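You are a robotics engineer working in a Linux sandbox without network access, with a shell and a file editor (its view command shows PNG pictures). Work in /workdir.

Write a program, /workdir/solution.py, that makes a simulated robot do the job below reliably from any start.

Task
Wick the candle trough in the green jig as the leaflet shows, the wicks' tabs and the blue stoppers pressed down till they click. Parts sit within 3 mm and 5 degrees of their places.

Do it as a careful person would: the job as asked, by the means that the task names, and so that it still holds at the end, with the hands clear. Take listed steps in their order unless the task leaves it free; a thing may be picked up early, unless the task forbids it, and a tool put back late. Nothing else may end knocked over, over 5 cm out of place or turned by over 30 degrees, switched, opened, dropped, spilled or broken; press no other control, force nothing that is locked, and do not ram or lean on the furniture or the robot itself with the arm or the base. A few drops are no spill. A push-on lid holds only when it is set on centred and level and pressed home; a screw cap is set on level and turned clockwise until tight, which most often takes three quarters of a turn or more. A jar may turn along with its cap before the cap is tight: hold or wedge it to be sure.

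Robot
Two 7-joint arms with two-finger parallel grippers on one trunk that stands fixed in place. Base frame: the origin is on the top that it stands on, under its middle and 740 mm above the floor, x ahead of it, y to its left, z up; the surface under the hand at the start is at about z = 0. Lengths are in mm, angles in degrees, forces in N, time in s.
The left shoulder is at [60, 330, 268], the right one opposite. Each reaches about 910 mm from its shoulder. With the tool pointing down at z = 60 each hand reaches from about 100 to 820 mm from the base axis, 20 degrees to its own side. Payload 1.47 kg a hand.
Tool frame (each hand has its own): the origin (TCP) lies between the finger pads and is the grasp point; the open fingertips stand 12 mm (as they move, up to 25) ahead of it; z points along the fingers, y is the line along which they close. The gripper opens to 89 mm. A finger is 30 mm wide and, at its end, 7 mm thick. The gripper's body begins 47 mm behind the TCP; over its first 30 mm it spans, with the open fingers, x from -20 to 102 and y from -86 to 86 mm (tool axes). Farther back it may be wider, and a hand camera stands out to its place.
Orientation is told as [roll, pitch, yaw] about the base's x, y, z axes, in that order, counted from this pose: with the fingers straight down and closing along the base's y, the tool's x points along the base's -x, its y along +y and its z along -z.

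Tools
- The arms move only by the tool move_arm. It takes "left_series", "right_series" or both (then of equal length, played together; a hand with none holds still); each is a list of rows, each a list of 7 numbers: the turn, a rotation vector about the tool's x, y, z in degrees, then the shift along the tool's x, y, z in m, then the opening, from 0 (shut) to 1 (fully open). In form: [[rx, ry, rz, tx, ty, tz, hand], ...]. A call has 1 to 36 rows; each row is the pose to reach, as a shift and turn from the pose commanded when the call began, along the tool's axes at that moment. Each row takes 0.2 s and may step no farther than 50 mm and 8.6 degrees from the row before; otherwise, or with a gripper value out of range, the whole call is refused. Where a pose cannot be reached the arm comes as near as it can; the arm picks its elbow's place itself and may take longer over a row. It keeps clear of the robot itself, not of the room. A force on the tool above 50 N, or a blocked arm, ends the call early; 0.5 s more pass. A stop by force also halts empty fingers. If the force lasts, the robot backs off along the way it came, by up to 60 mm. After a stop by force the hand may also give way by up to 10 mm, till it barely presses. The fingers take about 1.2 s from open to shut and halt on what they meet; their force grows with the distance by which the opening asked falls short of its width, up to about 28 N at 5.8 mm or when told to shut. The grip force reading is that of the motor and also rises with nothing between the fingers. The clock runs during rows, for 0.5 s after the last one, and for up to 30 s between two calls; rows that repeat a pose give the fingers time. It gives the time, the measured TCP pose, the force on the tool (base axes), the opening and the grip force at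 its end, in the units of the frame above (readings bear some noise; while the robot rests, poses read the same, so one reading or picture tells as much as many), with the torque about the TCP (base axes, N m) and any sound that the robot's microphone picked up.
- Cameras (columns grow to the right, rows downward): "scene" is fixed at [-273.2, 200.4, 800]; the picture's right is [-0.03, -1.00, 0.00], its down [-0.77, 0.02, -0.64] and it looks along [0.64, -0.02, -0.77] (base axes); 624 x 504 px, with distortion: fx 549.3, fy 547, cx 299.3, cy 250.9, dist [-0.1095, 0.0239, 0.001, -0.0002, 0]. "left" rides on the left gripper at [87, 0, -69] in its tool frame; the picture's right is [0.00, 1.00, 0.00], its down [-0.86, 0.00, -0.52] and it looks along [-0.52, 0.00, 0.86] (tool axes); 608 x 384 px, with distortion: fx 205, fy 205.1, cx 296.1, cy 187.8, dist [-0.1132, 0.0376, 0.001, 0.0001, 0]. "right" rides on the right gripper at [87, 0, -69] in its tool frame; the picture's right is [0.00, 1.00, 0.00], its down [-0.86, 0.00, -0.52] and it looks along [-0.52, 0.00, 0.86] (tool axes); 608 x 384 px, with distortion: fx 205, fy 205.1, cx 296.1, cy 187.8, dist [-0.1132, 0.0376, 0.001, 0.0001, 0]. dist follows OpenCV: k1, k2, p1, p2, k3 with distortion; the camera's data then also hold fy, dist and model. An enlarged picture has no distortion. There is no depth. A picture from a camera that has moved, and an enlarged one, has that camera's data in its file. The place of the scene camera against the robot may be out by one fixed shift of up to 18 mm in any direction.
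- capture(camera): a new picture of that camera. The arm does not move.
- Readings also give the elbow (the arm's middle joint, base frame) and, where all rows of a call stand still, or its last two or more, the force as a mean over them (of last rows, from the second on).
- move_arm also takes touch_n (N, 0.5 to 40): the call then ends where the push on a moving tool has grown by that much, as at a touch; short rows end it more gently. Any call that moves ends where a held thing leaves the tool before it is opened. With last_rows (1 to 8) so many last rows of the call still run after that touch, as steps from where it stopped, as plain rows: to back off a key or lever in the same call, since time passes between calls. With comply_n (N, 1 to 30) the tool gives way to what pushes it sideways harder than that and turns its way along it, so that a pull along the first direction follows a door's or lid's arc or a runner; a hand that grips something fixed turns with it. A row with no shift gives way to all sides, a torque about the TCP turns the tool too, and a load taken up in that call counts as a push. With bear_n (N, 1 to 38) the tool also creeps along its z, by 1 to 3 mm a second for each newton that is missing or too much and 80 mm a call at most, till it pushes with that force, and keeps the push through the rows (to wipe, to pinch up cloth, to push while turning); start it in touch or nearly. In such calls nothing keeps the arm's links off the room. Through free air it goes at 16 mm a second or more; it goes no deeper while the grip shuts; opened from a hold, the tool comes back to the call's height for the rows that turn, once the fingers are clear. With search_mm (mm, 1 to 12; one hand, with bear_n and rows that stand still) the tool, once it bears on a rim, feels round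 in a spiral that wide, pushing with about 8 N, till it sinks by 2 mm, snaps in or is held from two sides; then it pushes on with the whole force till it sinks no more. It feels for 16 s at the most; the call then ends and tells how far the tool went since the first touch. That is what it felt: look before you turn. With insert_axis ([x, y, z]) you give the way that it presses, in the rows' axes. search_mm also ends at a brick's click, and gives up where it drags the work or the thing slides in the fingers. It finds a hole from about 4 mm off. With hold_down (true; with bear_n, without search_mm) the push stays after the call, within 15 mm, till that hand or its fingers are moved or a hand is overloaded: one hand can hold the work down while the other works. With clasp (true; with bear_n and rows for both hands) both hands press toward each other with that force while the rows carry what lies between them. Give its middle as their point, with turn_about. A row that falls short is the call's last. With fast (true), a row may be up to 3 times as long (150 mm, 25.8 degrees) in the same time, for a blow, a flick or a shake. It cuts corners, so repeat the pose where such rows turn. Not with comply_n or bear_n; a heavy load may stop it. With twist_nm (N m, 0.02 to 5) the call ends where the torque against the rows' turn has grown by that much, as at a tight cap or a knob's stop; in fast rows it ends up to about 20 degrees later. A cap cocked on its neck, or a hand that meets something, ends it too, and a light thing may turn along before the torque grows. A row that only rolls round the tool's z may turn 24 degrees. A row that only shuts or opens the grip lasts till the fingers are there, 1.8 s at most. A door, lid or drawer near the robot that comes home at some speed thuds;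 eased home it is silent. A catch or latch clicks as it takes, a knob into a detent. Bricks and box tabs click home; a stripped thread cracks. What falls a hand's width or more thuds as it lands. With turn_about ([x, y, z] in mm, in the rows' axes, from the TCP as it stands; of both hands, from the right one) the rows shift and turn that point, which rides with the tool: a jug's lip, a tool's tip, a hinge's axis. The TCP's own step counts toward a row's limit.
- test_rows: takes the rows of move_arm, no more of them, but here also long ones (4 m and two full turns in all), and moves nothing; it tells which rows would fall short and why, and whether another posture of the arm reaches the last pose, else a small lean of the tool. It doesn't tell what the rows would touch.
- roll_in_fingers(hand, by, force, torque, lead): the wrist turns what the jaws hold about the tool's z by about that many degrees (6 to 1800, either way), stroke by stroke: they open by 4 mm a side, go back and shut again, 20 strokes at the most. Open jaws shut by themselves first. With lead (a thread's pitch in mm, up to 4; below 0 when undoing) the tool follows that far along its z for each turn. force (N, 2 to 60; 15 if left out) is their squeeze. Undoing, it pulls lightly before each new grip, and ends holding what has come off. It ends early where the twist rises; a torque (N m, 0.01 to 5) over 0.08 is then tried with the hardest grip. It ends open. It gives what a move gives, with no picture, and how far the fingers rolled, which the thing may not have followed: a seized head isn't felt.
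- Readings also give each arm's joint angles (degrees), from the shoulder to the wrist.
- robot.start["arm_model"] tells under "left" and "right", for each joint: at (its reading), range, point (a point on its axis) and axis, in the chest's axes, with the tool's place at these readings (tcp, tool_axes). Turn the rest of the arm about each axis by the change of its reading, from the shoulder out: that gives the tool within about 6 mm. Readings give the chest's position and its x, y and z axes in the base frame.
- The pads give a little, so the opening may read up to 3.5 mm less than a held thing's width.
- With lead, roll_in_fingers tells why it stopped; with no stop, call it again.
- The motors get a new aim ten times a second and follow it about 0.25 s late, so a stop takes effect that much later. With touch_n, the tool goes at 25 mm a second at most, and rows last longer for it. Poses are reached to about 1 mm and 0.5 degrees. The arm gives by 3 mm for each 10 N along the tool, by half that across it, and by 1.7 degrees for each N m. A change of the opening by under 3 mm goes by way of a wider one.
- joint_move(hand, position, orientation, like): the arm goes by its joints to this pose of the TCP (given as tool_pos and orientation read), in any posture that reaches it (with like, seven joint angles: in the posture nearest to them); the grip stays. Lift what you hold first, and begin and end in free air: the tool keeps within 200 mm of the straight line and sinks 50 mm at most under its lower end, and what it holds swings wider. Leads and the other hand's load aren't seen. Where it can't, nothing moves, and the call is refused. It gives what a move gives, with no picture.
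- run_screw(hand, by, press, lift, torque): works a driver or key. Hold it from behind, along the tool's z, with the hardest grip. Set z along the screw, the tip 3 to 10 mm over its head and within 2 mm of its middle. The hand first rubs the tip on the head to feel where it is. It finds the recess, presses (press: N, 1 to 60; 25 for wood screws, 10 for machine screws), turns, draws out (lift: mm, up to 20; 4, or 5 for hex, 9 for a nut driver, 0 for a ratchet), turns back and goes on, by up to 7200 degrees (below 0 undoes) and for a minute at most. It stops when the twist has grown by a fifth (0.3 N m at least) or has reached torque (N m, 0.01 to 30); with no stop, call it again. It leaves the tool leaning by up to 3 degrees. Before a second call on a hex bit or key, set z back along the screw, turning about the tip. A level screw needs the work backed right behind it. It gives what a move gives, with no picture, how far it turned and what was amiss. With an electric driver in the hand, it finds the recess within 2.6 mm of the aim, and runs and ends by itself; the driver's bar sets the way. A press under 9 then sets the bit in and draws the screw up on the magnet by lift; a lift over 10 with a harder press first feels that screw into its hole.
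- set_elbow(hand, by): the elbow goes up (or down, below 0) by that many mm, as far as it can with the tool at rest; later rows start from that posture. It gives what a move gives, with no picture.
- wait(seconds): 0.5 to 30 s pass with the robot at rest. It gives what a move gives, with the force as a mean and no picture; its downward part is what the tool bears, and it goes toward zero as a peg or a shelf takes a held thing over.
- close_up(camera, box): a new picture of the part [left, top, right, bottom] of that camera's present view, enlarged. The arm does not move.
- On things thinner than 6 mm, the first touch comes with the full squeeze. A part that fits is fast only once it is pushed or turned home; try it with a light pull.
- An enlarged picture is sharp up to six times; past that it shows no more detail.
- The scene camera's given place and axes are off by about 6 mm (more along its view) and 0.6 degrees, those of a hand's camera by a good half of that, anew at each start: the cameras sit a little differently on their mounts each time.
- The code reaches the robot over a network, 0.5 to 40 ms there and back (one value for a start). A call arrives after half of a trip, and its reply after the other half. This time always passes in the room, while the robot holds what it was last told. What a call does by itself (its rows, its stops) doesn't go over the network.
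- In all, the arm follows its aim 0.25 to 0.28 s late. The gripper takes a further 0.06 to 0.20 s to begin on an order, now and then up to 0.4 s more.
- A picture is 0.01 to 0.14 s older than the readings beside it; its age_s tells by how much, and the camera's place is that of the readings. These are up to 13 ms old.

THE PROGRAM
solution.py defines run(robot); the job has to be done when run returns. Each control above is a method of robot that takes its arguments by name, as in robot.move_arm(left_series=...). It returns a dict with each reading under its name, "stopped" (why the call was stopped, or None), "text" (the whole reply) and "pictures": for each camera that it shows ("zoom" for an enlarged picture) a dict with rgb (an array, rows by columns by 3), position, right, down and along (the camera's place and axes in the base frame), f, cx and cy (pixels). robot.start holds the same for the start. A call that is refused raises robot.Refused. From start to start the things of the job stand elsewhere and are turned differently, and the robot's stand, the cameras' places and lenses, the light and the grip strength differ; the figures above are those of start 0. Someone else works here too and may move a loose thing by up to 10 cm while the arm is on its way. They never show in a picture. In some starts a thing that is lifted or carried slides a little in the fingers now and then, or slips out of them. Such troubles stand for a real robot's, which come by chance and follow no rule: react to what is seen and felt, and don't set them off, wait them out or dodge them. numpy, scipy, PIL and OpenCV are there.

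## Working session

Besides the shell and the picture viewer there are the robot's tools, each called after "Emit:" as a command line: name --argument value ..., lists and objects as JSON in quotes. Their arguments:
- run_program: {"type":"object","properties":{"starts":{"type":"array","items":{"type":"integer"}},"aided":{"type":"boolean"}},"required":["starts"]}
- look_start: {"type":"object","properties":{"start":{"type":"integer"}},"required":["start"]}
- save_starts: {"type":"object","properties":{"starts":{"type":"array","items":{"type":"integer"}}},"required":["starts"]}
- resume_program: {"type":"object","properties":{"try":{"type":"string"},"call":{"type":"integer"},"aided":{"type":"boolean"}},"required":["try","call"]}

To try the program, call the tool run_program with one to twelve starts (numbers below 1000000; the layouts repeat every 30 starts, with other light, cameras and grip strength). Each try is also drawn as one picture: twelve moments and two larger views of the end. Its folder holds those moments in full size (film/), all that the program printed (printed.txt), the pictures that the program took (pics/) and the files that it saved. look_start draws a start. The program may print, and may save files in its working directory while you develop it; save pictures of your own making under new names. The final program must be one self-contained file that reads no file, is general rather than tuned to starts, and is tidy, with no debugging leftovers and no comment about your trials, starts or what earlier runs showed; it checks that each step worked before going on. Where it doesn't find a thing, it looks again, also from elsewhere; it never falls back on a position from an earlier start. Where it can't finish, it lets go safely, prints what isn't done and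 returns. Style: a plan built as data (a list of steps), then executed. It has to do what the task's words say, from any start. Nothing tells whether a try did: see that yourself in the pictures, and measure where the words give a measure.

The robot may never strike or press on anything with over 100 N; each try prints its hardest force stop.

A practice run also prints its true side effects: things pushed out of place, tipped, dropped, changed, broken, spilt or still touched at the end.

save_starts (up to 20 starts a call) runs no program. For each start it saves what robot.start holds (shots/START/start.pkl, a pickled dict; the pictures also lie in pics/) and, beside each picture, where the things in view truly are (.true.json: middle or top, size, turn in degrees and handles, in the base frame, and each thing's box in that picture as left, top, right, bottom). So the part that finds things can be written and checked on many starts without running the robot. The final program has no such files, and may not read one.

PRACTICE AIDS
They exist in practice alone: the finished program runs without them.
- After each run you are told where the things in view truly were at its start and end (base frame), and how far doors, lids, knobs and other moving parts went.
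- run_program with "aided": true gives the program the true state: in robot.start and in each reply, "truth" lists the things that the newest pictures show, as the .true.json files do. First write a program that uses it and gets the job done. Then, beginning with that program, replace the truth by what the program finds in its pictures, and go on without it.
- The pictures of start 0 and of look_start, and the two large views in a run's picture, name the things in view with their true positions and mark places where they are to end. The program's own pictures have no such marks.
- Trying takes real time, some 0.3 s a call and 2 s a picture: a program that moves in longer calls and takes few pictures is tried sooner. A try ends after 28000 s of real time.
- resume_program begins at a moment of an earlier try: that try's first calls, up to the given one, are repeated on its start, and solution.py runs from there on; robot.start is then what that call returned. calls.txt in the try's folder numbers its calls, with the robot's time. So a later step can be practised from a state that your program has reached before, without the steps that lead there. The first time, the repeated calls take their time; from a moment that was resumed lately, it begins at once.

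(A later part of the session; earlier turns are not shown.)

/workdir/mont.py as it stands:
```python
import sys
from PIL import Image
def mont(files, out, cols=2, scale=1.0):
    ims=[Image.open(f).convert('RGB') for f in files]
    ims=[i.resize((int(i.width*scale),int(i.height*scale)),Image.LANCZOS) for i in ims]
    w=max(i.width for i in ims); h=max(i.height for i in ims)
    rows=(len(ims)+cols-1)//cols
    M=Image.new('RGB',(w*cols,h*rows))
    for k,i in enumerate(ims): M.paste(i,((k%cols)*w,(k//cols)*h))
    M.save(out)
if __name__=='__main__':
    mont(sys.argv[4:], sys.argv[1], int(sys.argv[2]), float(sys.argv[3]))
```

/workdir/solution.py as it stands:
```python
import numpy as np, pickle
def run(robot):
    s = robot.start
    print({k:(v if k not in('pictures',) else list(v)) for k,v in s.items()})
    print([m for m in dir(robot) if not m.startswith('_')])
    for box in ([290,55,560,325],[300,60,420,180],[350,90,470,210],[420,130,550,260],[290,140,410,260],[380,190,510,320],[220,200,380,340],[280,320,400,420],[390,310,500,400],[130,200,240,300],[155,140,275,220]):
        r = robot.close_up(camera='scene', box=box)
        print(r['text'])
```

View /workdir/v/a.png

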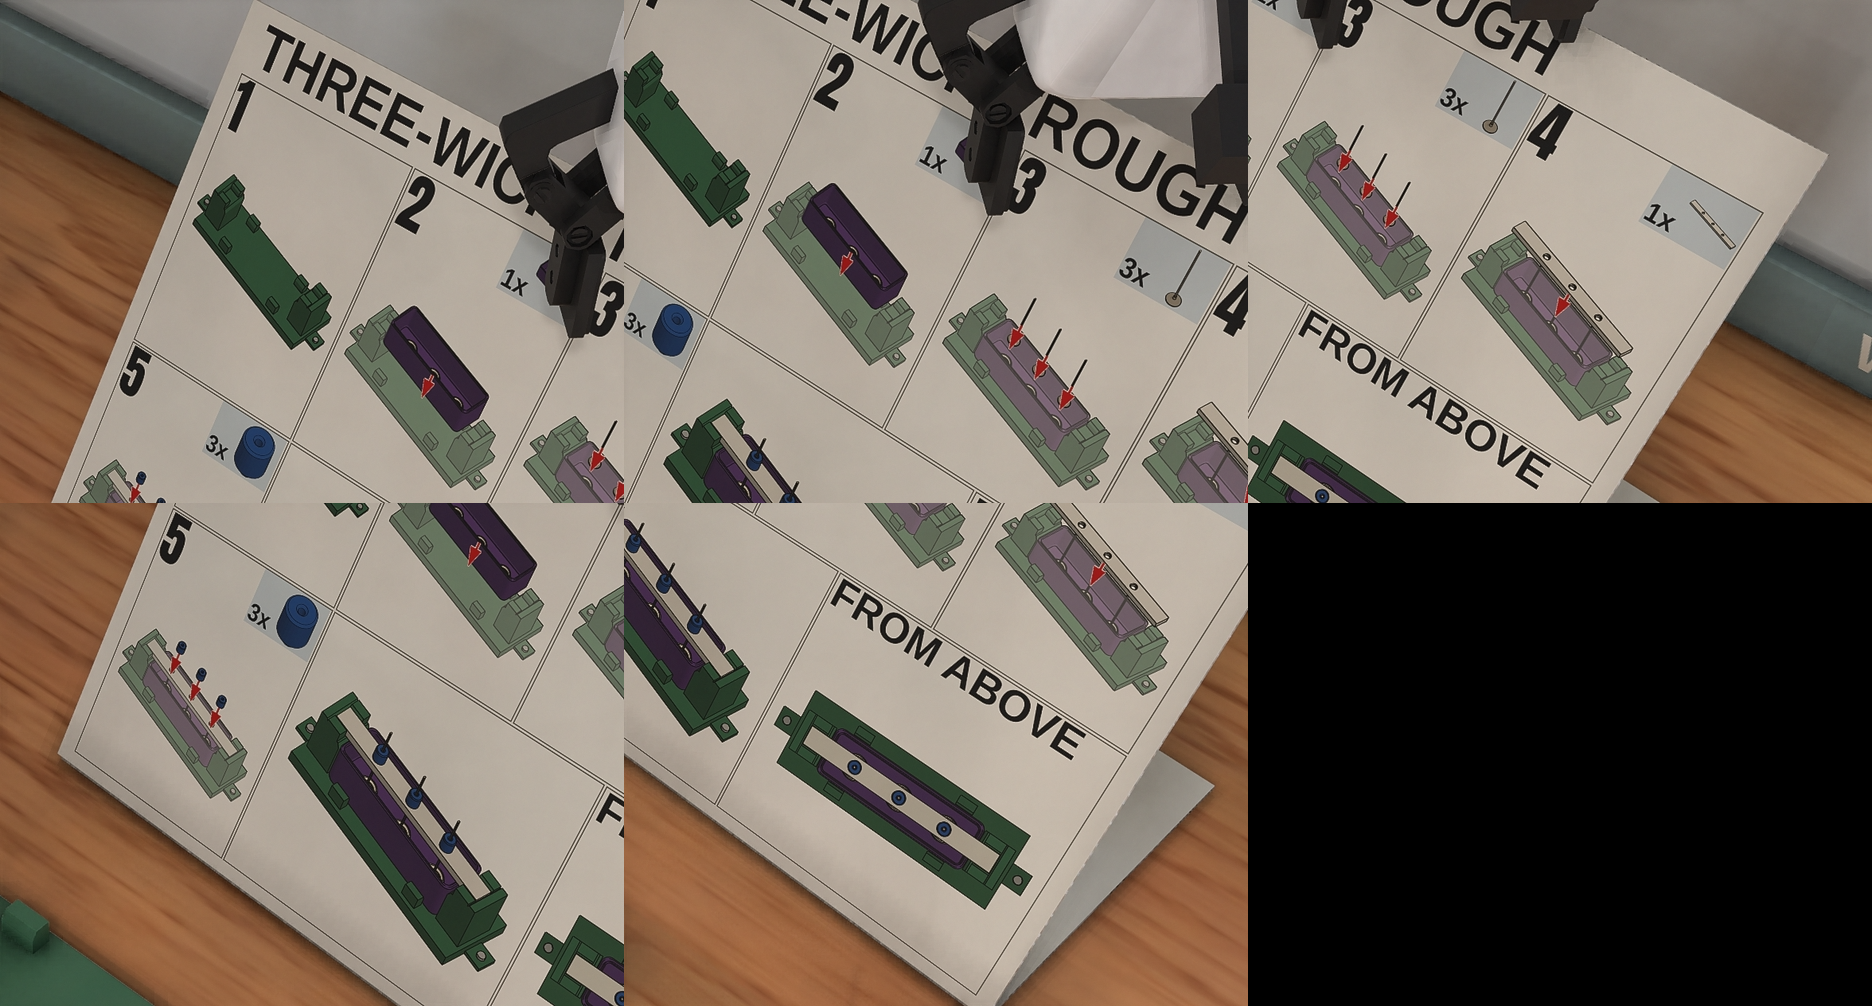

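View /workdir/v/b.png

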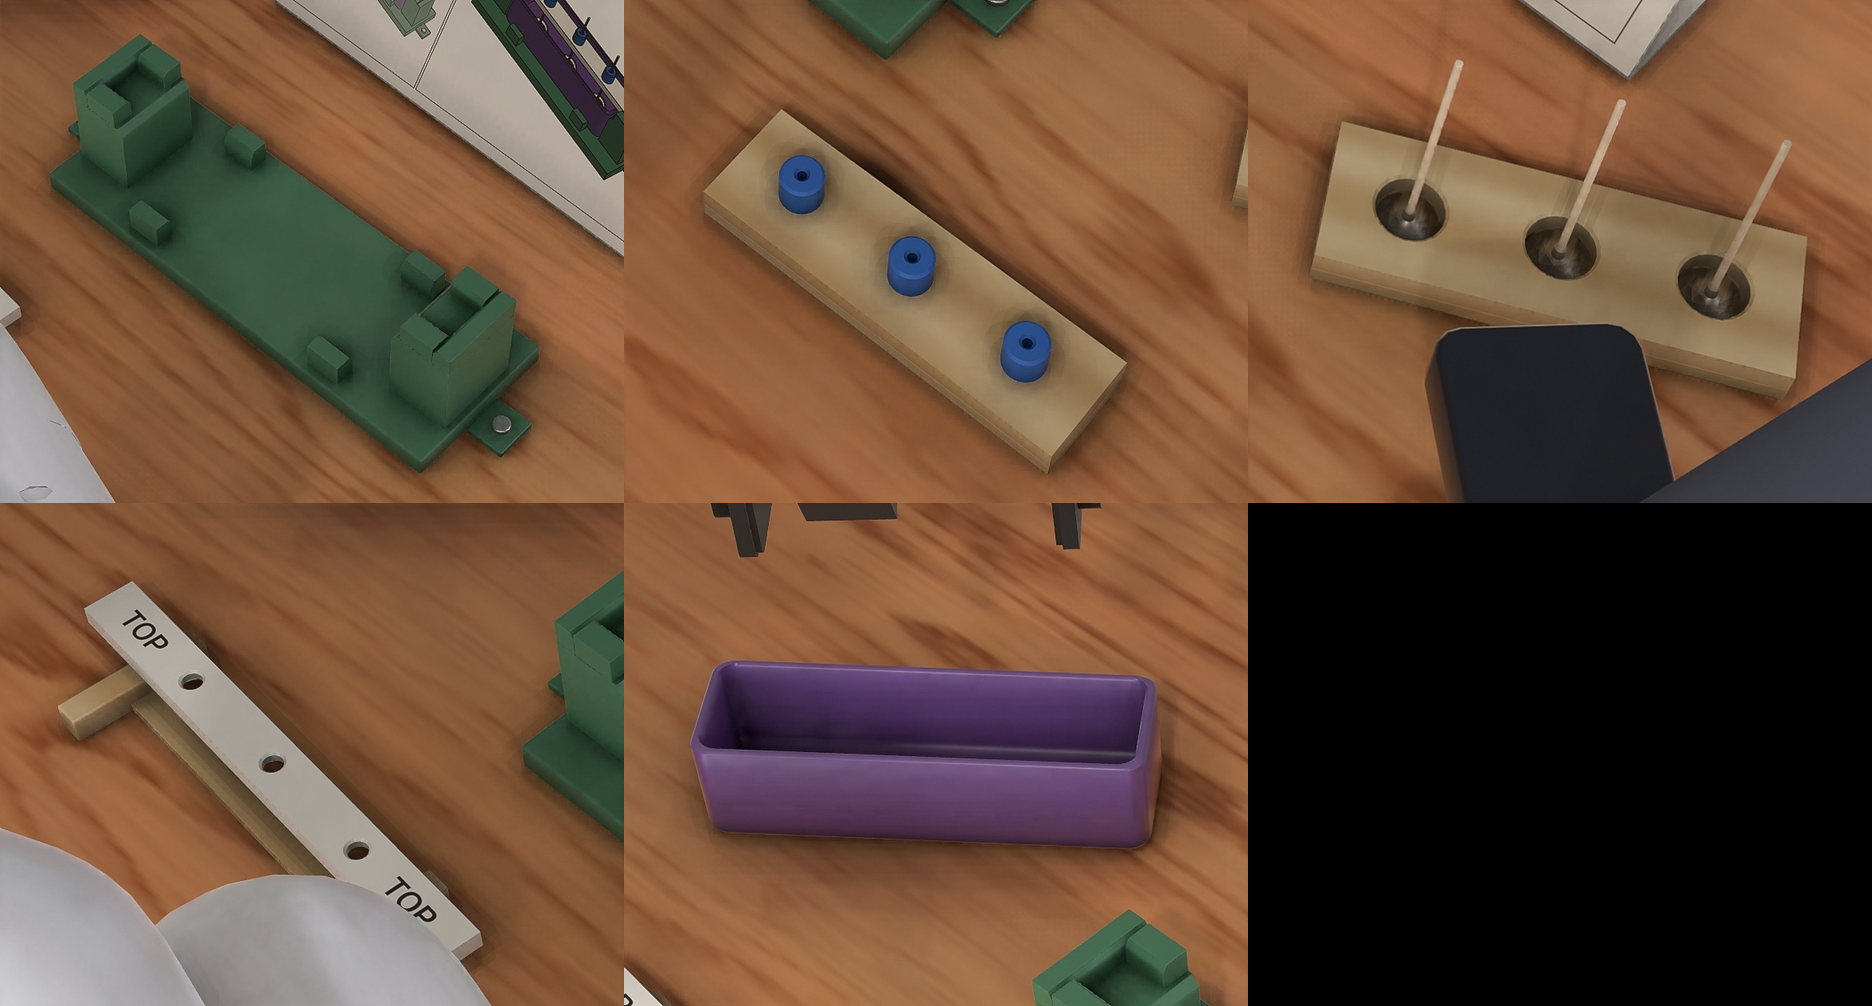

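```bash
cd /workdir; ls shots/0 shots/0/pics; python3 mont.py v/a.png 3 1 shots/{1,2,3,4,5,6,7,8,9}/pics/000_scene.png;  python3 mont.py v/b.png 3 1 shots/{11,12,13,14,15,16,17,18,19}/pics/000_scene.png
python3 - <<'EOF'
import pickle, json, glob
for s in range(20):
    try: d=pickle.load(open(f'shots/{s}/start.pkl','rb'))
    except Exception as e: continue
    th={}
    for c in ('scene','left','right'):
        for t in json.load(open(f'shots/{s}/pics/000_{c}.true.json'))['things']:
            th[(t['name'],tuple(t['centre']))]=t
    print('---',s, d['left_tool_pos'], d['right_tool_pos'], d['chest position'], d['pictures']['scene']['position'], d['arm_model']['left']['point'][0])
    for k,t in sorted(th.items()):
        if t['name'] in('trough wick','wick stopper') : continue
        print('   ',t['name'],t['centre'],t['size'],t['yaw'], end=';')
    print([ (t['name'][:6],t['size'],t['foot_top_z']) for k,t in sorted(th.items()) if t['name'] in('trough wick','wick stopper')][::3], len(th))
EOF
```

```text
shots/0:
pics
start.pkl

shots/0/pics:
000_left.json
000_left.png
000_left.true.json
000_right.json
000_right.png
000_right.true.json
000_scene.json
000_scene.png
000_scene.true.json
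--- 0 [421.3, 328.2, 264.5] [388.1, -52.5, 282.5] [0.2, -0.0, 267.9] [-273.2  200.4  800. ] [60.0, 330.0, 0.0]
    bar rest [368.0, 427.0, 6.0] [172.0, 60.0, 12.0] -140.0;    candle trough [565.0, 360.0, 23.0] [180.0, 56.0, 46.0] -95.0;    centring bar [376.0, 417.0, 16.0] [230.0, 22.0, 8.0] -140.0;    leaflet [429.0, -7.0, 133.0] [420.0, 193.0, 265.0] -138.0;    stopper holder [117.0, 142.0, 7.0] [140.0, 40.0, 14.0] -132.0;    wick holder [146.0, -41.0, 7.0] [140.0, 48.0, 14.0] -109.0;[('trough', [19.0, 19.0, 90.0], [6.0, 97.0]), ('wick s', [15.0, 15.0, 18.0], [9.0, 27.0])] 12
--- 1 [462.9, 4.6, 343.2] [448.4, -431.5, 338.2] [-0.1, 0.1, 267.9] [ 606.5 -893.8  500.2] [60.0, 330.0, 0.0]
    candle trough [169.0, 25.0, 23.0] [180.0, 56.0, 46.0] -29.0;    centring bar [-12.0, -117.0, 16.0] [230.0, 22.0, 8.0] -49.0;    leaflet [548.0, 20.0, 133.0] [420.0, 193.0, 265.0] -48.0;    stopper holder [276.0, -394.0, 7.0] [140.0, 40.0, 14.0] -9.0;    wick holder [561.0, -309.0, 7.0] [140.0, 48.0, 14.0] -65.0;[('trough', [19.0, 19.0, 90.0], [6.0, 97.0]), ('wick s', [15.0, 15.0, 18.0], [9.0, 27.0])] 11
--- 2 [482.2, 438.9, 341.8] [462.3, -24.7, 330.8] [0.0, -0.2, 268.0] [-911.2  314.1 1048.4] [60.0, 330.0, 0.0]
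    bar rest [425.0, 455.0, 6.0] [172.0, 60.0, 12.0] -136.0;    candle trough [576.0, 392.0, 23.0] [180.0, 56.0, 46.0] -155.0;    centring bar [434.0, 446.0, 16.0] [230.0, 22.0, 8.0] -136.0;    leaflet [554.0, -8.0, 133.0] [420.0, 193.0, 265.0] -145.0;    wick holder [234.0, 19.0, 7.0] [140.0, 48.0, 14.0] -141.0;[('trough', [19.0, 19.0, 90.0], [6.0, 97.0]), ('wick s', [15.0, 15.0, 18.0], [9.0, 27.0])] 11
--- 3 [375.7, 270.1, 351.4] [390.4, -32.4, 282.5] [-0.1, 0.1, 268.0] [ 356.9 1093.5  339. ] [60.0, 330.0, 0.0]
    bar rest [464.0, 500.0, 6.0] [172.0, 60.0, 12.0] -144.0;    candle trough [620.0, 303.0, 23.0] [180.0, 56.0, 46.0] -112.0;    centring bar [472.0, 490.0, 16.0] [230.0, 22.0, 8.0] -144.0;    leaflet [459.0, -23.0, 133.0] [420.0, 193.0, 265.0] -122.0;    stopper holder [121.0, 113.0, 7.0] [140.0, 40.0, 14.0] -157.0;    wick holder [152.0, -17.0, 7.0] [140.0, 48.0, 14.0] -136.0;[('trough', [19.0, 19.0, 90.0], [6.0, 97.0]), ('wick s', [15.0, 15.0, 18.0], [9.0, 27.0])] 12
--- 4 [426.5, 383.3, 266.4] [461.5, -35.3, 340.0] [-0.0, 0.2, 267.9] [-754.5  121.1  441.4] [60.0, 330.0, 0.0]
    bar rest [325.0, 457.0, 6.0] [172.0, 60.0, 12.0] -121.0;    candle trough [556.0, 303.0, 23.0] [180.0, 56.0, 46.0] -110.0;    centring bar [336.0, 450.0, 16.0] [230.0, 22.0, 8.0] -121.0;    leaflet [520.0, -28.0, 133.0] [420.0, 193.0, 265.0] -143.0;    wick holder [204.0, 29.0, 7.0] [140.0, 48.0, 14.0] -159.0;[('trough', [19.0, 19.0, 90.0], [6.0, 97.0]), ('wick s', [15.0, 15.0, 18.0], [9.0, 27.0])] 11
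--- 5 [348.4, 304.4, 345.8] [525.7, 6.4, 266.0] [-0.0, 0.0, 268.1] [-73.3  68.3 857.2] [60.0, 330.0, 0.0]
    bar rest [345.0, 458.0, 6.0] [172.0, 60.0, 12.0] -136.0;    candle trough [606.0, 388.0, 23.0] [180.0, 56.0, 46.0] -150.0;    centring bar [354.0, 448.0, 16.0] [230.0, 22.0, 8.0] -136.0;    leaflet [610.0, 29.0, 133.0] [420.0, 193.0, 265.0] -132.0;    stopper holder [130.0, 175.0, 7.0] [140.0, 40.0, 14.0] -114.0;    wick holder [231.0, -12.0, 7.0] [140.0, 48.0, 14.0] -124.0;[('trough', [19.0, 19.0, 90.0], [6.0, 97.0]), ('wick s', [15.0, 15.0, 18.0], [9.0, 27.0])] 12
--- 6 [408.8, 417.2, 331.6] [462.4, -11.8, 361.5] [0.0, -0.0, 268.1] [-618.5  259.9  857.1] [60.0, 330.0, 0.0]
    bar rest [365.0, 490.0, 6.0] [172.0, 60.0, 12.0] -103.0;    candle trough [590.0, 341.0, 23.0] [180.0, 56.0, 46.0] -115.0;    centring bar [378.0, 487.0, 16.0] [230.0, 22.0, 8.0] -103.0;    leaflet [488.0, -34.0, 133.0] [420.0, 193.0, 265.0] -146.0;    wick holder [195.0, -1.0, 7.0] [140.0, 48.0, 14.0] -114.0;[('trough', [19.0, 19.0, 90.0], [6.0, 97.0]), ('wick s', [15.0, 15.0, 18.0], [9.0, 27.0])] 11
--- 7 [385.5, 68.2, 321.0] [373.3, -273.7, 373.8] [-0.1, -0.2, 268.0] [-506.7    2.3  656.3] [60.0, 330.0, 0.0]
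    bar rest [248.0, 282.0, 6.0] [172.0, 60.0, 12.0] -144.0;    candle trough [431.0, 208.0, 23.0] [180.0, 56.0, 46.0] -134.0;    centring bar [256.0, 272.0, 16.0] [230.0, 22.0, 8.0] -144.0;    leaflet [429.0, -57.0, 133.0] [420.0, 193.0, 265.0] -133.0;[('trough', [19.0, 19.0, 90.0], [6.0, 97.0]), ('wick s', [15.0, 15.0, 18.0], [9.0, 27.0])] 10
--- 8 [370.4, 277.5, 332.0] [319.2, -28.5, 367.3] [0.1, 0.1, 268.0] [-321.3  172.5  769.8] [60.0, 330.0, 0.0]
    bar rest [464.0, 485.0, 6.0] [172.0, 60.0, 12.0] -123.0;    candle trough [633.0, 340.0, 23.0] [180.0, 56.0, 46.0] -111.0;    centring bar [475.0, 478.0, 16.0] [230.0, 22.0, 8.0] -123.0;    leaflet [621.0, 57.0, 133.0] [420.0, 193.0, 265.0] -134.0;    stopper holder [96.0, 157.0, 7.0] [140.0, 40.0, 14.0] -163.0;    wick holder [162.0, -45.0, 7.0] [140.0, 48.0, 14.0] -165.0;[('trough', [19.0, 19.0, 90.0], [6.0, 97.0]), ('wick s', [15.0, 15.0, 18.0], [9.0, 27.0])] 12
--- 9 [388.7, 421.6, 338.3] [462.6, 8.2, 349.8] [-0.0, 0.0, 268.0] [114.2 246.1 951.6] [60.0, 330.0, 0.0]
    bar rest [359.0, 470.0, 6.0] [172.0, 60.0, 12.0] -152.0;    candle trough [518.0, 281.0, 23.0] [180.0, 56.0, 46.0] -128.0;    centring bar [365.0, 459.0, 16.0] [230.0, 22.0, 8.0] -152.0;    leaflet [524.0, -28.0, 133.0] [420.0, 193.0, 265.0] -140.0;    wick holder [203.0, 26.0, 7.0] [140.0, 48.0, 14.0] -161.0;[('trough', [19.0, 19.0, 90.0], [6.0, 97.0]), ('wick s', [15.0, 15.0, 18.0], [9.0, 27.0])] 11
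--- 11 [371.6, 276.2, 318.3] [440.6, -141.5, 271.1] [-0.1, -0.2, 267.8] [600.5 816.9 600.3] [60.0, 330.0, 0.0]
    bar rest [344.0, 428.0, 6.0] [172.0, 60.0, 12.0] -142.0;    candle trough [537.0, 310.0, 23.0] [180.0, 56.0, 46.0] -146.0;    centring bar [353.0, 418.0, 16.0] [230.0, 22.0, 8.0] -142.0;    leaflet [593.0, 56.0, 133.0] [420.0, 193.0, 265.0] -137.0;    stopper holder [160.0, 87.0, 7.0] [140.0, 40.0, 14.0] -102.0;    wick holder [207.0, -81.0, 7.0] [140.0, 48.0, 14.0] -131.0;[('trough', [19.0, 19.0, 90.0], [6.0, 97.0]), ('wick s', [15.0, 15.0, 18.0], [9.0, 27.0])] 12
--- 12 [430.6, 316.4, 287.6] [379.4, -96.7, 289.9] [-0.1, -0.0, 268.1] [-532.5 -172.3  957.4] [60.0, 330.0, 0.0]
    bar rest [449.0, 520.0, 6.0] [172.0, 60.0, 12.0] -143.0;    candle trough [539.0, 353.0, 23.0] [180.0, 56.0, 46.0] -132.0;    centring bar [456.0, 510.0, 16.0] [230.0, 22.0, 8.0] -143.0;    leaflet [564.0, 102.0, 133.0] [420.0, 193.0, 265.0] -128.0;    wick holder [212.0, -107.0, 7.0] [140.0, 48.0, 14.0] -164.0;[('trough', [19.0, 19.0, 90.0], [6.0, 97.0]), ('wick s', [15.0, 15.0, 18.0], [9.0, 27.0])] 11
--- 13 [388.1, -52.4, 326.3] [345.8, -459.2, 355.7] [-0.0, -0.1, 268.0] [ 558.7 -901.7  657.4] [60.0, 330.0, 0.0]
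    candle trough [111.0, 80.0, 23.0] [180.0, 56.0, 46.0] -61.0;    centring bar [10.0, -139.0, 16.0] [230.0, 22.0, 8.0] -41.0;    leaflet [489.0, -36.0, 133.0] [420.0, 193.0, 265.0] -32.0;    stopper holder [440.0, -420.0, 7.0] [140.0, 40.0, 14.0] -55.0;    wick holder [544.0, -365.0, 7.0] [140.0, 48.0, 14.0] -53.0;[('trough', [19.0, 19.0, 90.0], [6.0, 97.0]), ('wick s', [15.0, 15.0, 18.0], [9.0, 27.0])] 11
--- 14 [350.2, 363.5, 342.0] [462.4, 17.0, 316.5] [0.1, 0.2, 268.2] [-636.3 -257.8  577.2] [60.0, 330.0, 0.0]
    bar rest [434.0, 523.0, 6.0] [172.0, 60.0, 12.0] -139.0;    candle trough [609.0, 293.0, 23.0] [180.0, 56.0, 46.0] -84.0;    centring bar [443.0, 513.0, 16.0] [230.0, 22.0, 8.0] -139.0;    leaflet [427.0, -1.0, 133.0] [420.0, 193.0, 265.0] -131.0;    wick holder [199.0, 14.0, 7.0] [140.0, 48.0, 14.0] -148.0;[('trough', [19.0, 19.0, 90.0], [6.0, 97.0]), ('wick s', [15.0, 15.0, 18.0], [9.0, 27.0])] 11
--- 15 [399.8, 377.2, 370.9] [386.4, -62.6, 299.0] [-0.0, 0.0, 267.8] [-115.7 -125.2  688.1] [60.0, 330.0, 0.0]
    bar rest [452.0, 498.0, 6.0] [172.0, 60.0, 12.0] -120.0;    candle trough [539.0, 342.0, 23.0] [180.0, 56.0, 46.0] -128.0;    centring bar [464.0, 491.0, 16.0] [230.0, 22.0, 8.0] -120.0;    leaflet [551.0, -20.0, 133.0] [420.0, 193.0, 265.0] -129.0;    stopper holder [148.0, 173.0, 7.0] [140.0, 40.0, 14.0] -145.0;    wick holder [306.0, 9.0, 7.0] [140.0, 48.0, 14.0] -142.0;[('trough', [19.0, 19.0, 90.0], [6.0, 97.0]), ('wick s', [15.0, 15.0, 18.0], [9.0, 27.0])] 12
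--- 16 [421.6, 190.9, 289.8] [377.3, -104.8, 336.7] [0.1, -0.1, 267.9] [-384.8   -5.3  717.2] [60.0, 330.0, 0.0]
    bar rest [381.0, 439.0, 6.0] [172.0, 60.0, 12.0] -140.0;    candle trough [460.0, 275.0, 23.0] [180.0, 56.0, 46.0] -140.0;    centring bar [389.0, 429.0, 16.0] [230.0, 22.0, 8.0] -140.0;    leaflet [469.0, -37.0, 133.0] [420.0, 193.0, 265.0] -146.0;    wick holder [100.0, -124.0, 7.0] [140.0, 48.0, 14.0] -143.0;[('trough', [19.0, 19.0, 90.0], [6.0, 97.0]), ('wick s', [15.0, 15.0, 18.0], [9.0, 27.0])] 11
--- 17 [368.6, 132.0, 307.6] [421.6, -190.5, 284.3] [-0.0, 0.0, 268.2] [-156.7 -226.3  883.7] [60.0, 330.0, 0.0]
    candle trough [339.0, 321.0, 23.0] [180.0, 56.0, 46.0] -79.0;    centring bar [185.0, 419.0, 16.0] [230.0, 22.0, 8.0] -93.0;    leaflet [516.0, 49.0, 133.0] [420.0, 193.0, 265.0] -86.0;    wick holder [240.0, -178.0, 7.0] [140.0, 48.0, 14.0] -55.0;[('trough', [19.0, 19.0, 90.0], [6.0, 97.0]), ('wick s', [15.0, 15.0, 18.0], [9.0, 27.0])] 10
--- 18 [373.4, 273.7, 334.2] [383.9, -78.4, 298.4] [-0.2, 0.1, 268.2] [ -98.4  113.7 1062.7] [60.0, 330.0, 0.0]
    candle trough [256.0, 507.0, 23.0] [180.0, 56.0, 46.0] -77.0;    leaflet [466.0, 100.0, 133.0] [420.0, 193.0, 265.0] -73.0;    stopper holder [114.0, -7.0, 7.0] [140.0, 40.0, 14.0] -91.0;    wick holder [219.0, -141.0, 7.0] [140.0, 48.0, 14.0] -84.0;[('trough', [19.0, 19.0, 90.0], [6.0, 97.0]), ('wick s', [15.0, 15.0, 18.0], [9.0, 27.0])] 10
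--- 19 [418.1, 421.6, 270.1] [461.8, -29.5, 316.9] [0.0, 0.0, 267.9] [-83.9 -62.6 871.1] [60.0, 330.0, 0.0]
    bar rest [435.0, 533.0, 6.0] [172.0, 60.0, 12.0] -117.0;    candle trough [552.0, 368.0, 23.0] [180.0, 56.0, 46.0] -121.0;    centring bar [447.0, 527.0, 16.0] [230.0, 22.0, 8.0] -117.0;    leaflet [532.0, 36.0, 133.0] [420.0, 193.0, 265.0] -121.0;    wick holder [211.0, -1.0, 7.0] [140.0, 48.0, 14.0] -147.0;[('trough', [19.0, 19.0, 90.0], [6.0, 97.0]), ('wick s', [15.0, 15.0, 18.0], [9.0, 27.0])] 11
```

View /workdir/v/a.png

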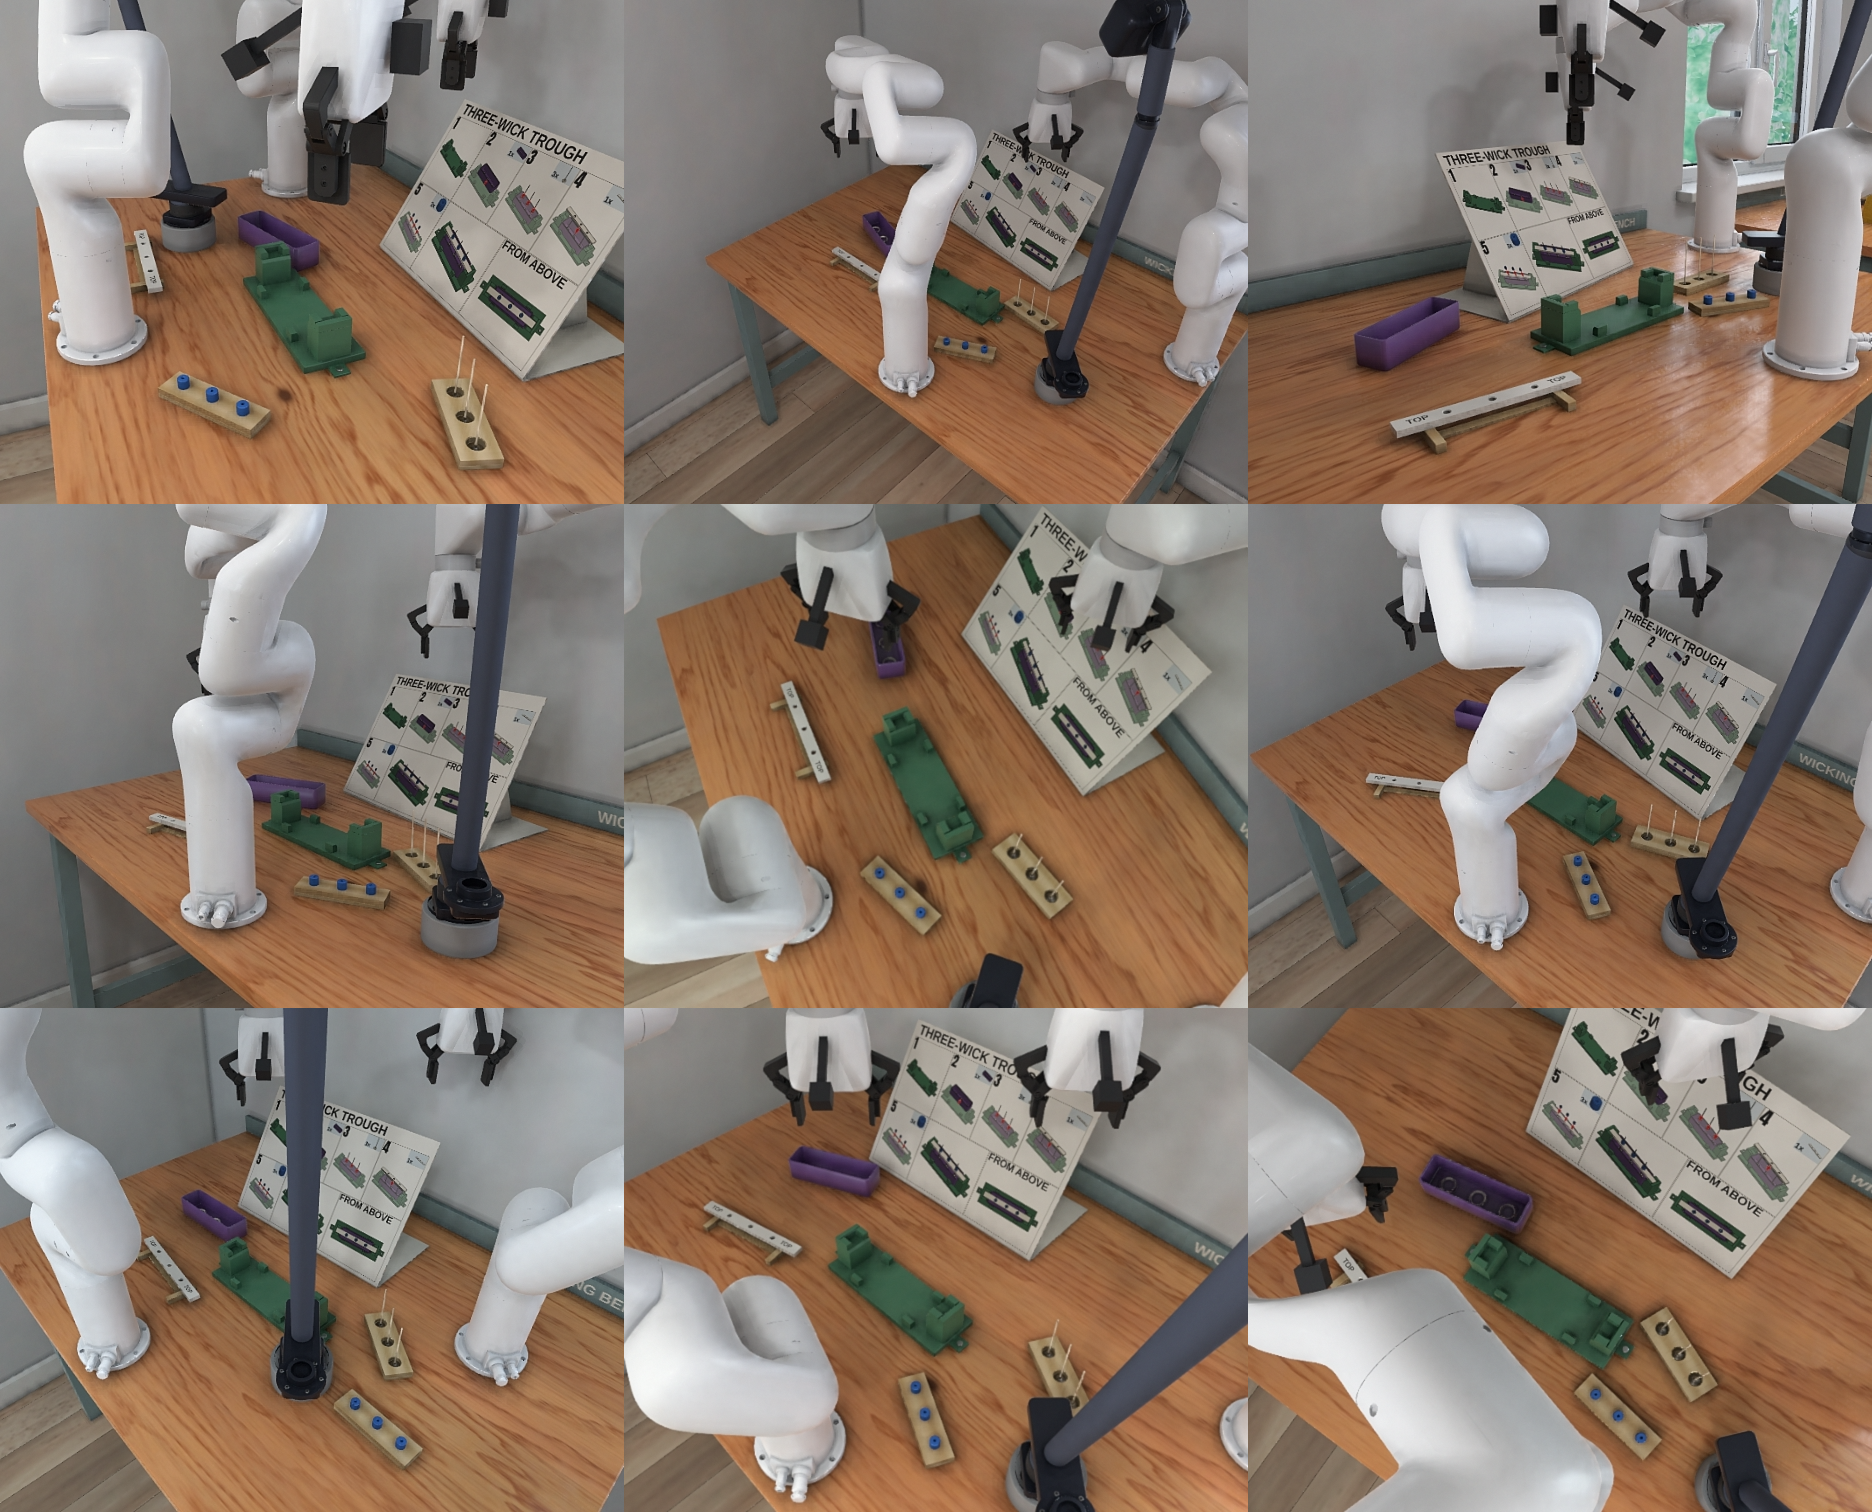

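View /workdir/v/b.png

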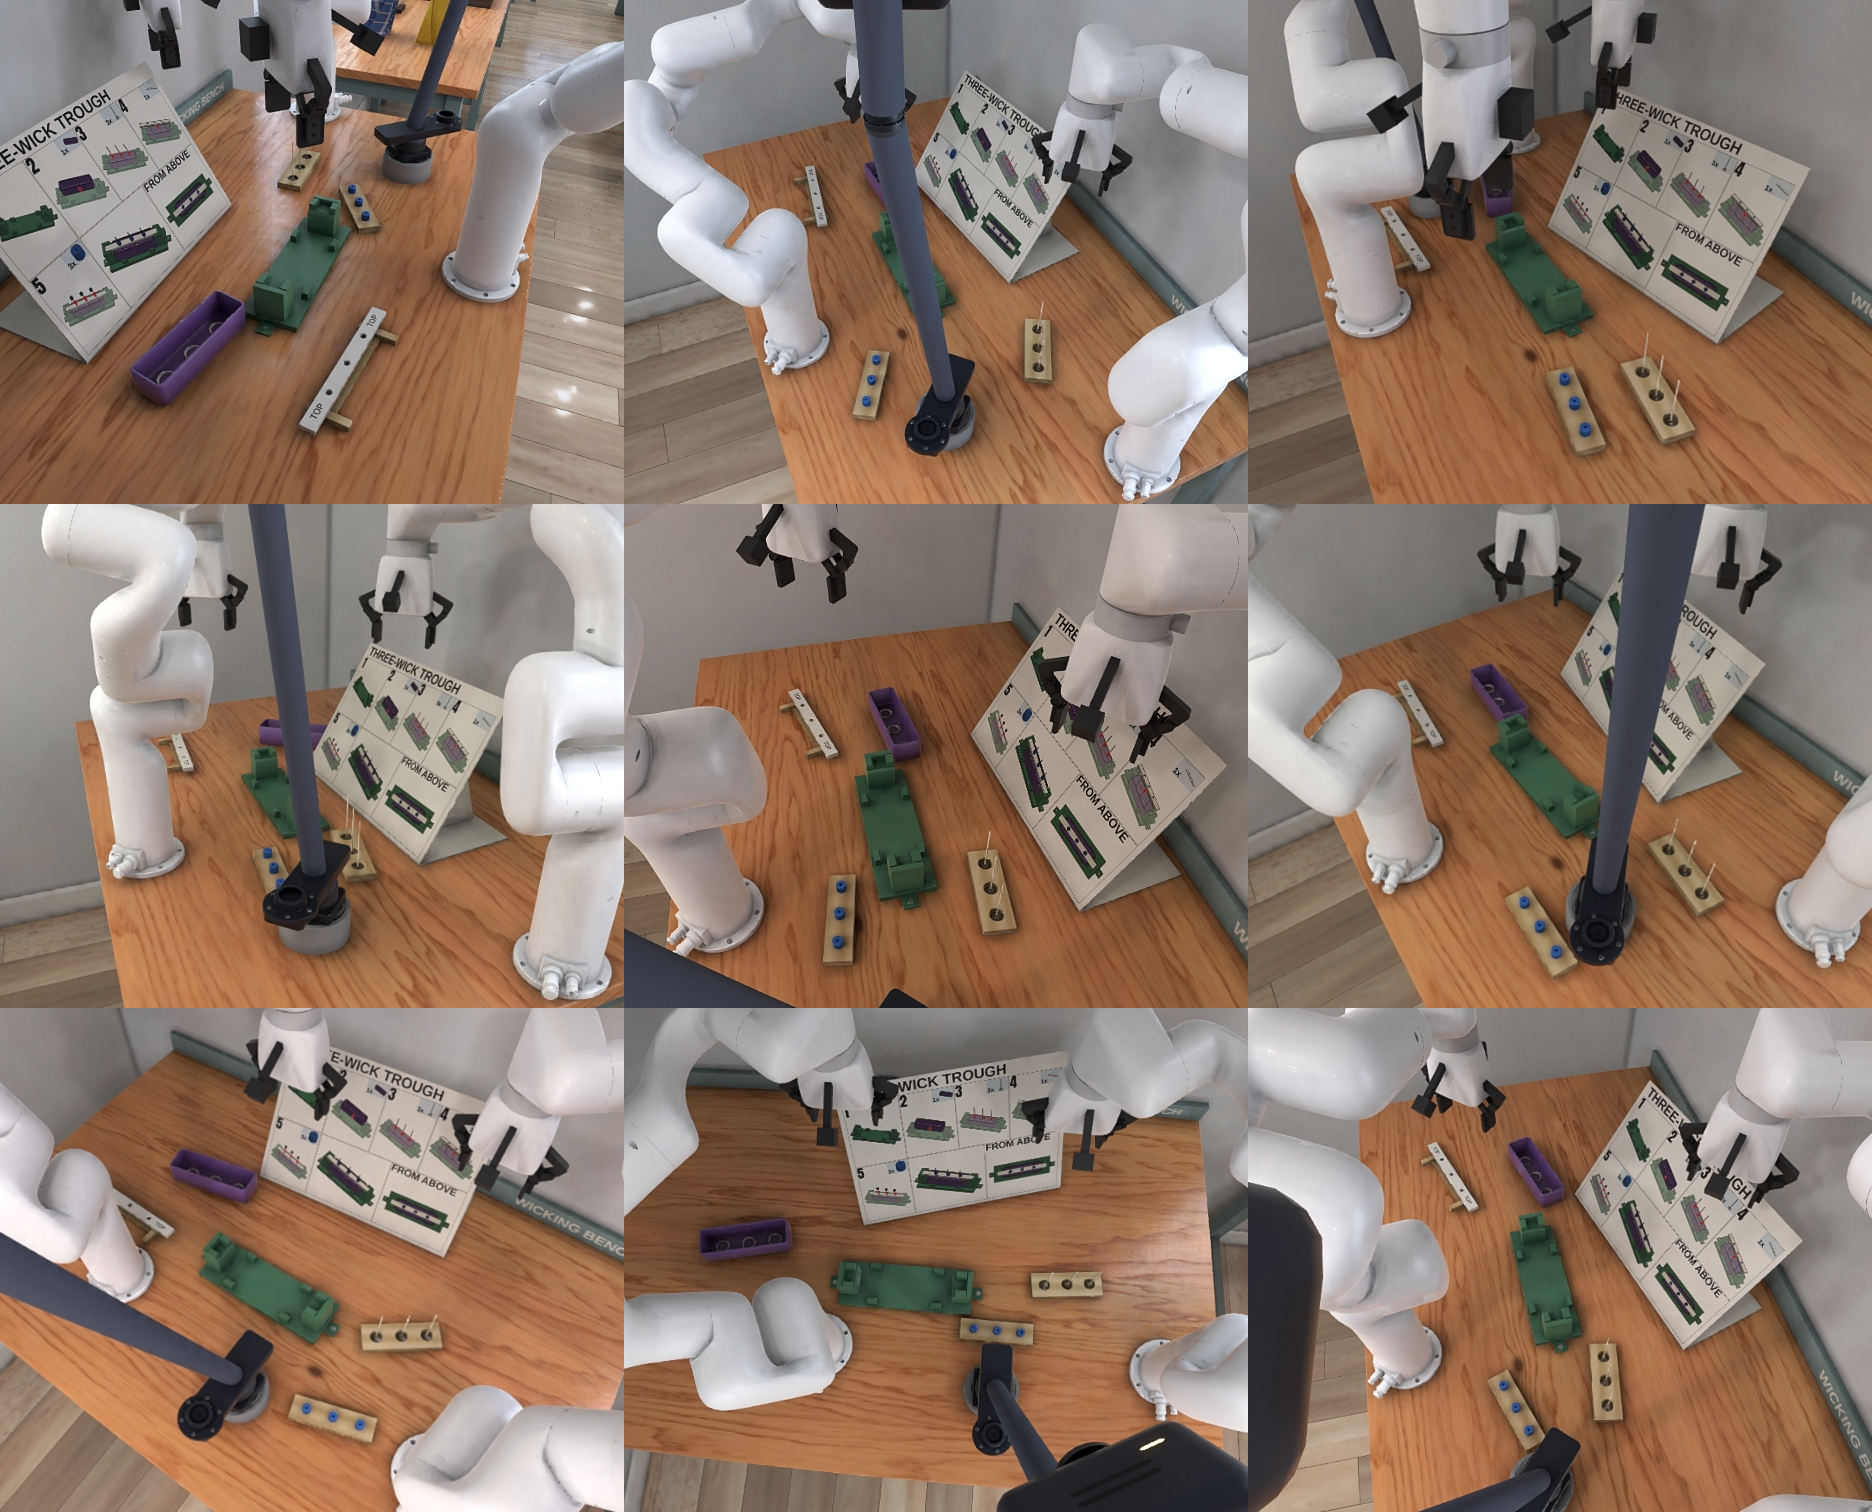

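```bash
cd /workdir; mkdir -p dev; cat > dev/base.py <<'EOF'
import time, pickle
import numpy as np, cv2
from scipy.spatial.transform import Rotation as Rot
R0 = np.diag([-1., 1., -1.])
def rpy2R(o): return Rot.from_euler('xyz', o, degrees=True).as_matrix() @ R0
def R2rpy(R): return Rot.from_matrix(R @ R0).as_euler('xyz', degrees=True)
class Arm:
    def __init__(s, robot, hand):
        s.robot, s.hand, s.r, s.open = robot, hand, robot.start, 1.0
        s.open = min(1.0, s.r[hand+'_gripper_width']/88.7)
        s.n = 0
    @property
    def p(s): return np.array(s.r[s.hand+'_tool_pos'], float)
    @property
    def R(s): return rpy2R(s.r[s.hand+'_orientation'])
    def show(s, tag=''):
        r, h = s.r, s.hand
        print(tag, 't', r['time_s'], r[h+'_tool_pos'], r[h+'_orientation'], 'F', r[h+'_force'], 'w', r[h+'_gripper_width'], r[h+'_grip_force'], 'q', r[h+'_joint angles'], 'STOP' if r['stopped'] else '', r['stopped'] or '',
              [l for l in r['text'].split('\n') if not l.startswith(('left_','right_','chest','time_s'))])
    def go(s, p=None, rpy=None, grip=None, step=30., turn=7., hold=0, tag='', **kw):
        p = s.p if p is None else np.array(p, float)
        R = s.R if rpy is None else rpy2R(rpy)
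        if grip is not None: s.open = float(np.clip(grip/89., 0, 1))
        t = s.R.T @ (p - s.p); rv = Rot.from_matrix(s.R.T @ R).as_rotvec(degrees=True)
        n = int(max(1, np.ceil(np.linalg.norm(t)/step), np.ceil(np.linalg.norm(rv)/turn)))
        rows = [[*map(float, rv*k/n), *map(float, t*k/n/1000), s.open] for k in range(1, n+1)]
        rows += [rows[-1]]*hold
        t0 = time.time()
        s.r = s.robot.move_arm(**{s.hand+'_series': rows}, **kw)
        s.show(tag+' (%.1fs)' % (time.time()-t0))
        return s.r
    def grip(s, w, tag='grip'):
        s.open = float(np.clip(w/89., 0, 1))
        s.r = s.robot.move_arm(**{s.hand+'_series': [[0,0,0,0,0,0,s.open]]}); s.show(tag)
    def snap(s, name, box=None):
        t0 = time.time()
        r = s.robot.close_up(camera=s.hand, box=box) if box else s.robot.capture(camera=s.hand)
        pic = dict(r['pictures']['zoom' if box else s.hand])
        pic['tool'] = (s.p, s.R)
        pickle.dump(pic, open(name+'.pkl', 'wb'))
        cv2.imwrite(name+'.png', pic['rgb'][:, :, ::-1])
        print('snap', name, '%.1fs' % (time.time()-t0), r['text'][:100].replace('\n', ' | '))
        return pic
def truth(r, name): return [t for t in r['truth'] if t['name'] == name]
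EOF
cat > dev/e1.py <<'EOF'
def run(robot):
    L = Arm(robot, 'left')
    r = L.go([330, 230, 260], [0,0,40])
    print(list(r), list(r['pictures']), type(r['pictures']), {k:(v if k!='rgb' else v.shape) for k,v in r['pictures']['left'].items()})
    L.snap('a0')
    L.go([290,190,170], [0,-31,40])
    L.snap('a1'); L.snap('a1z', [150,20,450,220])
    r = robot.test_rows(left_series=[[0,0,0,0,0,0.01,1],[0,0,0,-0.9,0,0,1]]); print(r)
    r = robot.wait(seconds=0.5); print(r['text'])
    r = robot.joint_move(hand='left', position=[565,360,200], orientation=[0,0,85]); print(r['text']); L.r=r
    L.go([565,360,150], [0,-31,85]); L.snap('b0'); L.snap('b1', [170,60,430,230]); 
    L.go([565,360,150], [0,0,85])
    L.grip(56); L.snap('c0'); L.grip(15); L.snap('c1');  L.grip(0); L.snap('c2'); L.snap('c3', [246,200,346,264])
EOF
cat dev/base.py dev/e1.py > solution.py
```

```text
(no output)
```

Emit:
run_program --starts '[0]' --aided true

```text
start 0: the program crashed; ended at 2 s after 1 calls; force stops 0; side effects: none; picture: runs/003_start0/film.png
truly, at the start (base frame, mm): candle trough middle [565.0, 360.0, 23.0], turned -95.0 degrees; centring bar middle [376.0, 417.0, 16.0], turned -140.0 degrees; trough wick middle [160.0, 1.0, 51.0], turned -109.0 degrees; wick stopper middle [147.0, 175.0, 18.0], turned -130.0 degrees; trough wick middle [146.0, -41.0, 51.0], turned -109.0 degrees; wick stopper middle [117.0, 142.0, 18.0], turned -130.0 degrees; trough wick middle [131.0, -84.0, 51.0], turned -109.0 degrees; wick stopper middle [87.0, 109.0, 18.0], turned -130.0 degrees; leaflet middle [429.0, -7.0, 133.0], turned -138.0 degrees; bar rest middle [368.0, 427.0, 6.0], turned -140.0 degrees; wick holder middle [146.0, -41.0, 7.0], turned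 -109.0 degrees; stopper holder middle [117.0, 142.0, 7.0], turned -132.0 degrees
truly, at the end (base frame, mm): candle trough middle [565.0, 360.0, 23.0], turned -95.0 degrees; centring bar middle [376.0, 417.0, 16.0], turned -140.0 degrees; trough wick middle [160.0, 1.0, 51.0], turned -109.0 degrees; wick stopper middle [147.0, 175.0, 18.0], turned -130.0 degrees; trough wick middle [146.0, -41.0, 51.0], turned -109.0 degrees; wick stopper middle [117.0, 142.0, 18.0], turned -130.0 degrees; trough wick middle [131.0, -84.0, 51.0], turned -109.0 degrees; wick stopper middle [87.0, 109.0, 18.0], turned -130.0 degrees; leaflet middle [429.0, -7.0, 133.0], turned -138.0 degrees; bar rest middle [368.0, 427.0, 6.0], turned -140.0 degrees; stopper holder middle [117.0, 142.0, 7.0], turned -132.0 degrees; wick holder middle [146.0, -41.0, 7.0], turned -109.0 degrees
 (0.9s) t 1.8 [329.9, 229.9, 260.9] [0.0, -0.4, 40.3] F [0.2, 0.1, -0.5] w 88.8 0.1 q [50.5, -42.0, -23.3, 144.1, -16.3, 75.9, -102.9]   ["left joints allow a turn about the tool's z of: [140.0, -340.0]"]
Traceback (most recent call last):
  File "solution.py", line 48, in run
    print(list(r), list(r['pictures']), type(r['pictures']), {k:(v if k!='rgb' else v.shape) for k,v in r['pictures']['left'].items()})
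                                                                                                        ~~~~~~~~~~~~~^^^^^^^^
KeyError: 'left'
```

```bash
cd /workdir; d=$(ls -d runs/* | tail -1); ls $d $d/pics; cat $d/calls.txt; cat $d/printed.txt | cut -c1-900
```

```text
runs/003_start0:
calls.txt
film
film.png
pics
printed.txt
solution.py

runs/003_start0/pics:
000_left.json
000_left.png
000_right.json
000_right.png
000_scene.json
000_scene.png
1 1.8 s move_arm
 (0.9s) t 1.8 [329.9, 229.9, 260.9] [0.0, -0.4, 40.3] F [0.2, 0.1, -0.5] w 88.8 0.1 q [50.5, -42.0, -23.3, 144.1, -16.3, 75.9, -102.9]   ["left joints allow a turn about the tool's z of: [140.0, -340.0]"]
Traceback (most recent call last):
  File "solution.py", line 48, in run
    print(list(r), list(r['pictures']), type(r['pictures']), {k:(v if k!='rgb' else v.shape) for k,v in r['pictures']['left'].items()})
                                                                                                        ~~~~~~~~~~~~~^^^^^^^^
KeyError: 'left'
```

```bash
cd /workdir; sed -i "s/^    print(list(r), list(r\['pictures'\]).*/    print(list(r))/" dev/e1.py; cat dev/base.py dev/e1.py > solution.py
```

```text
(no output)
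```

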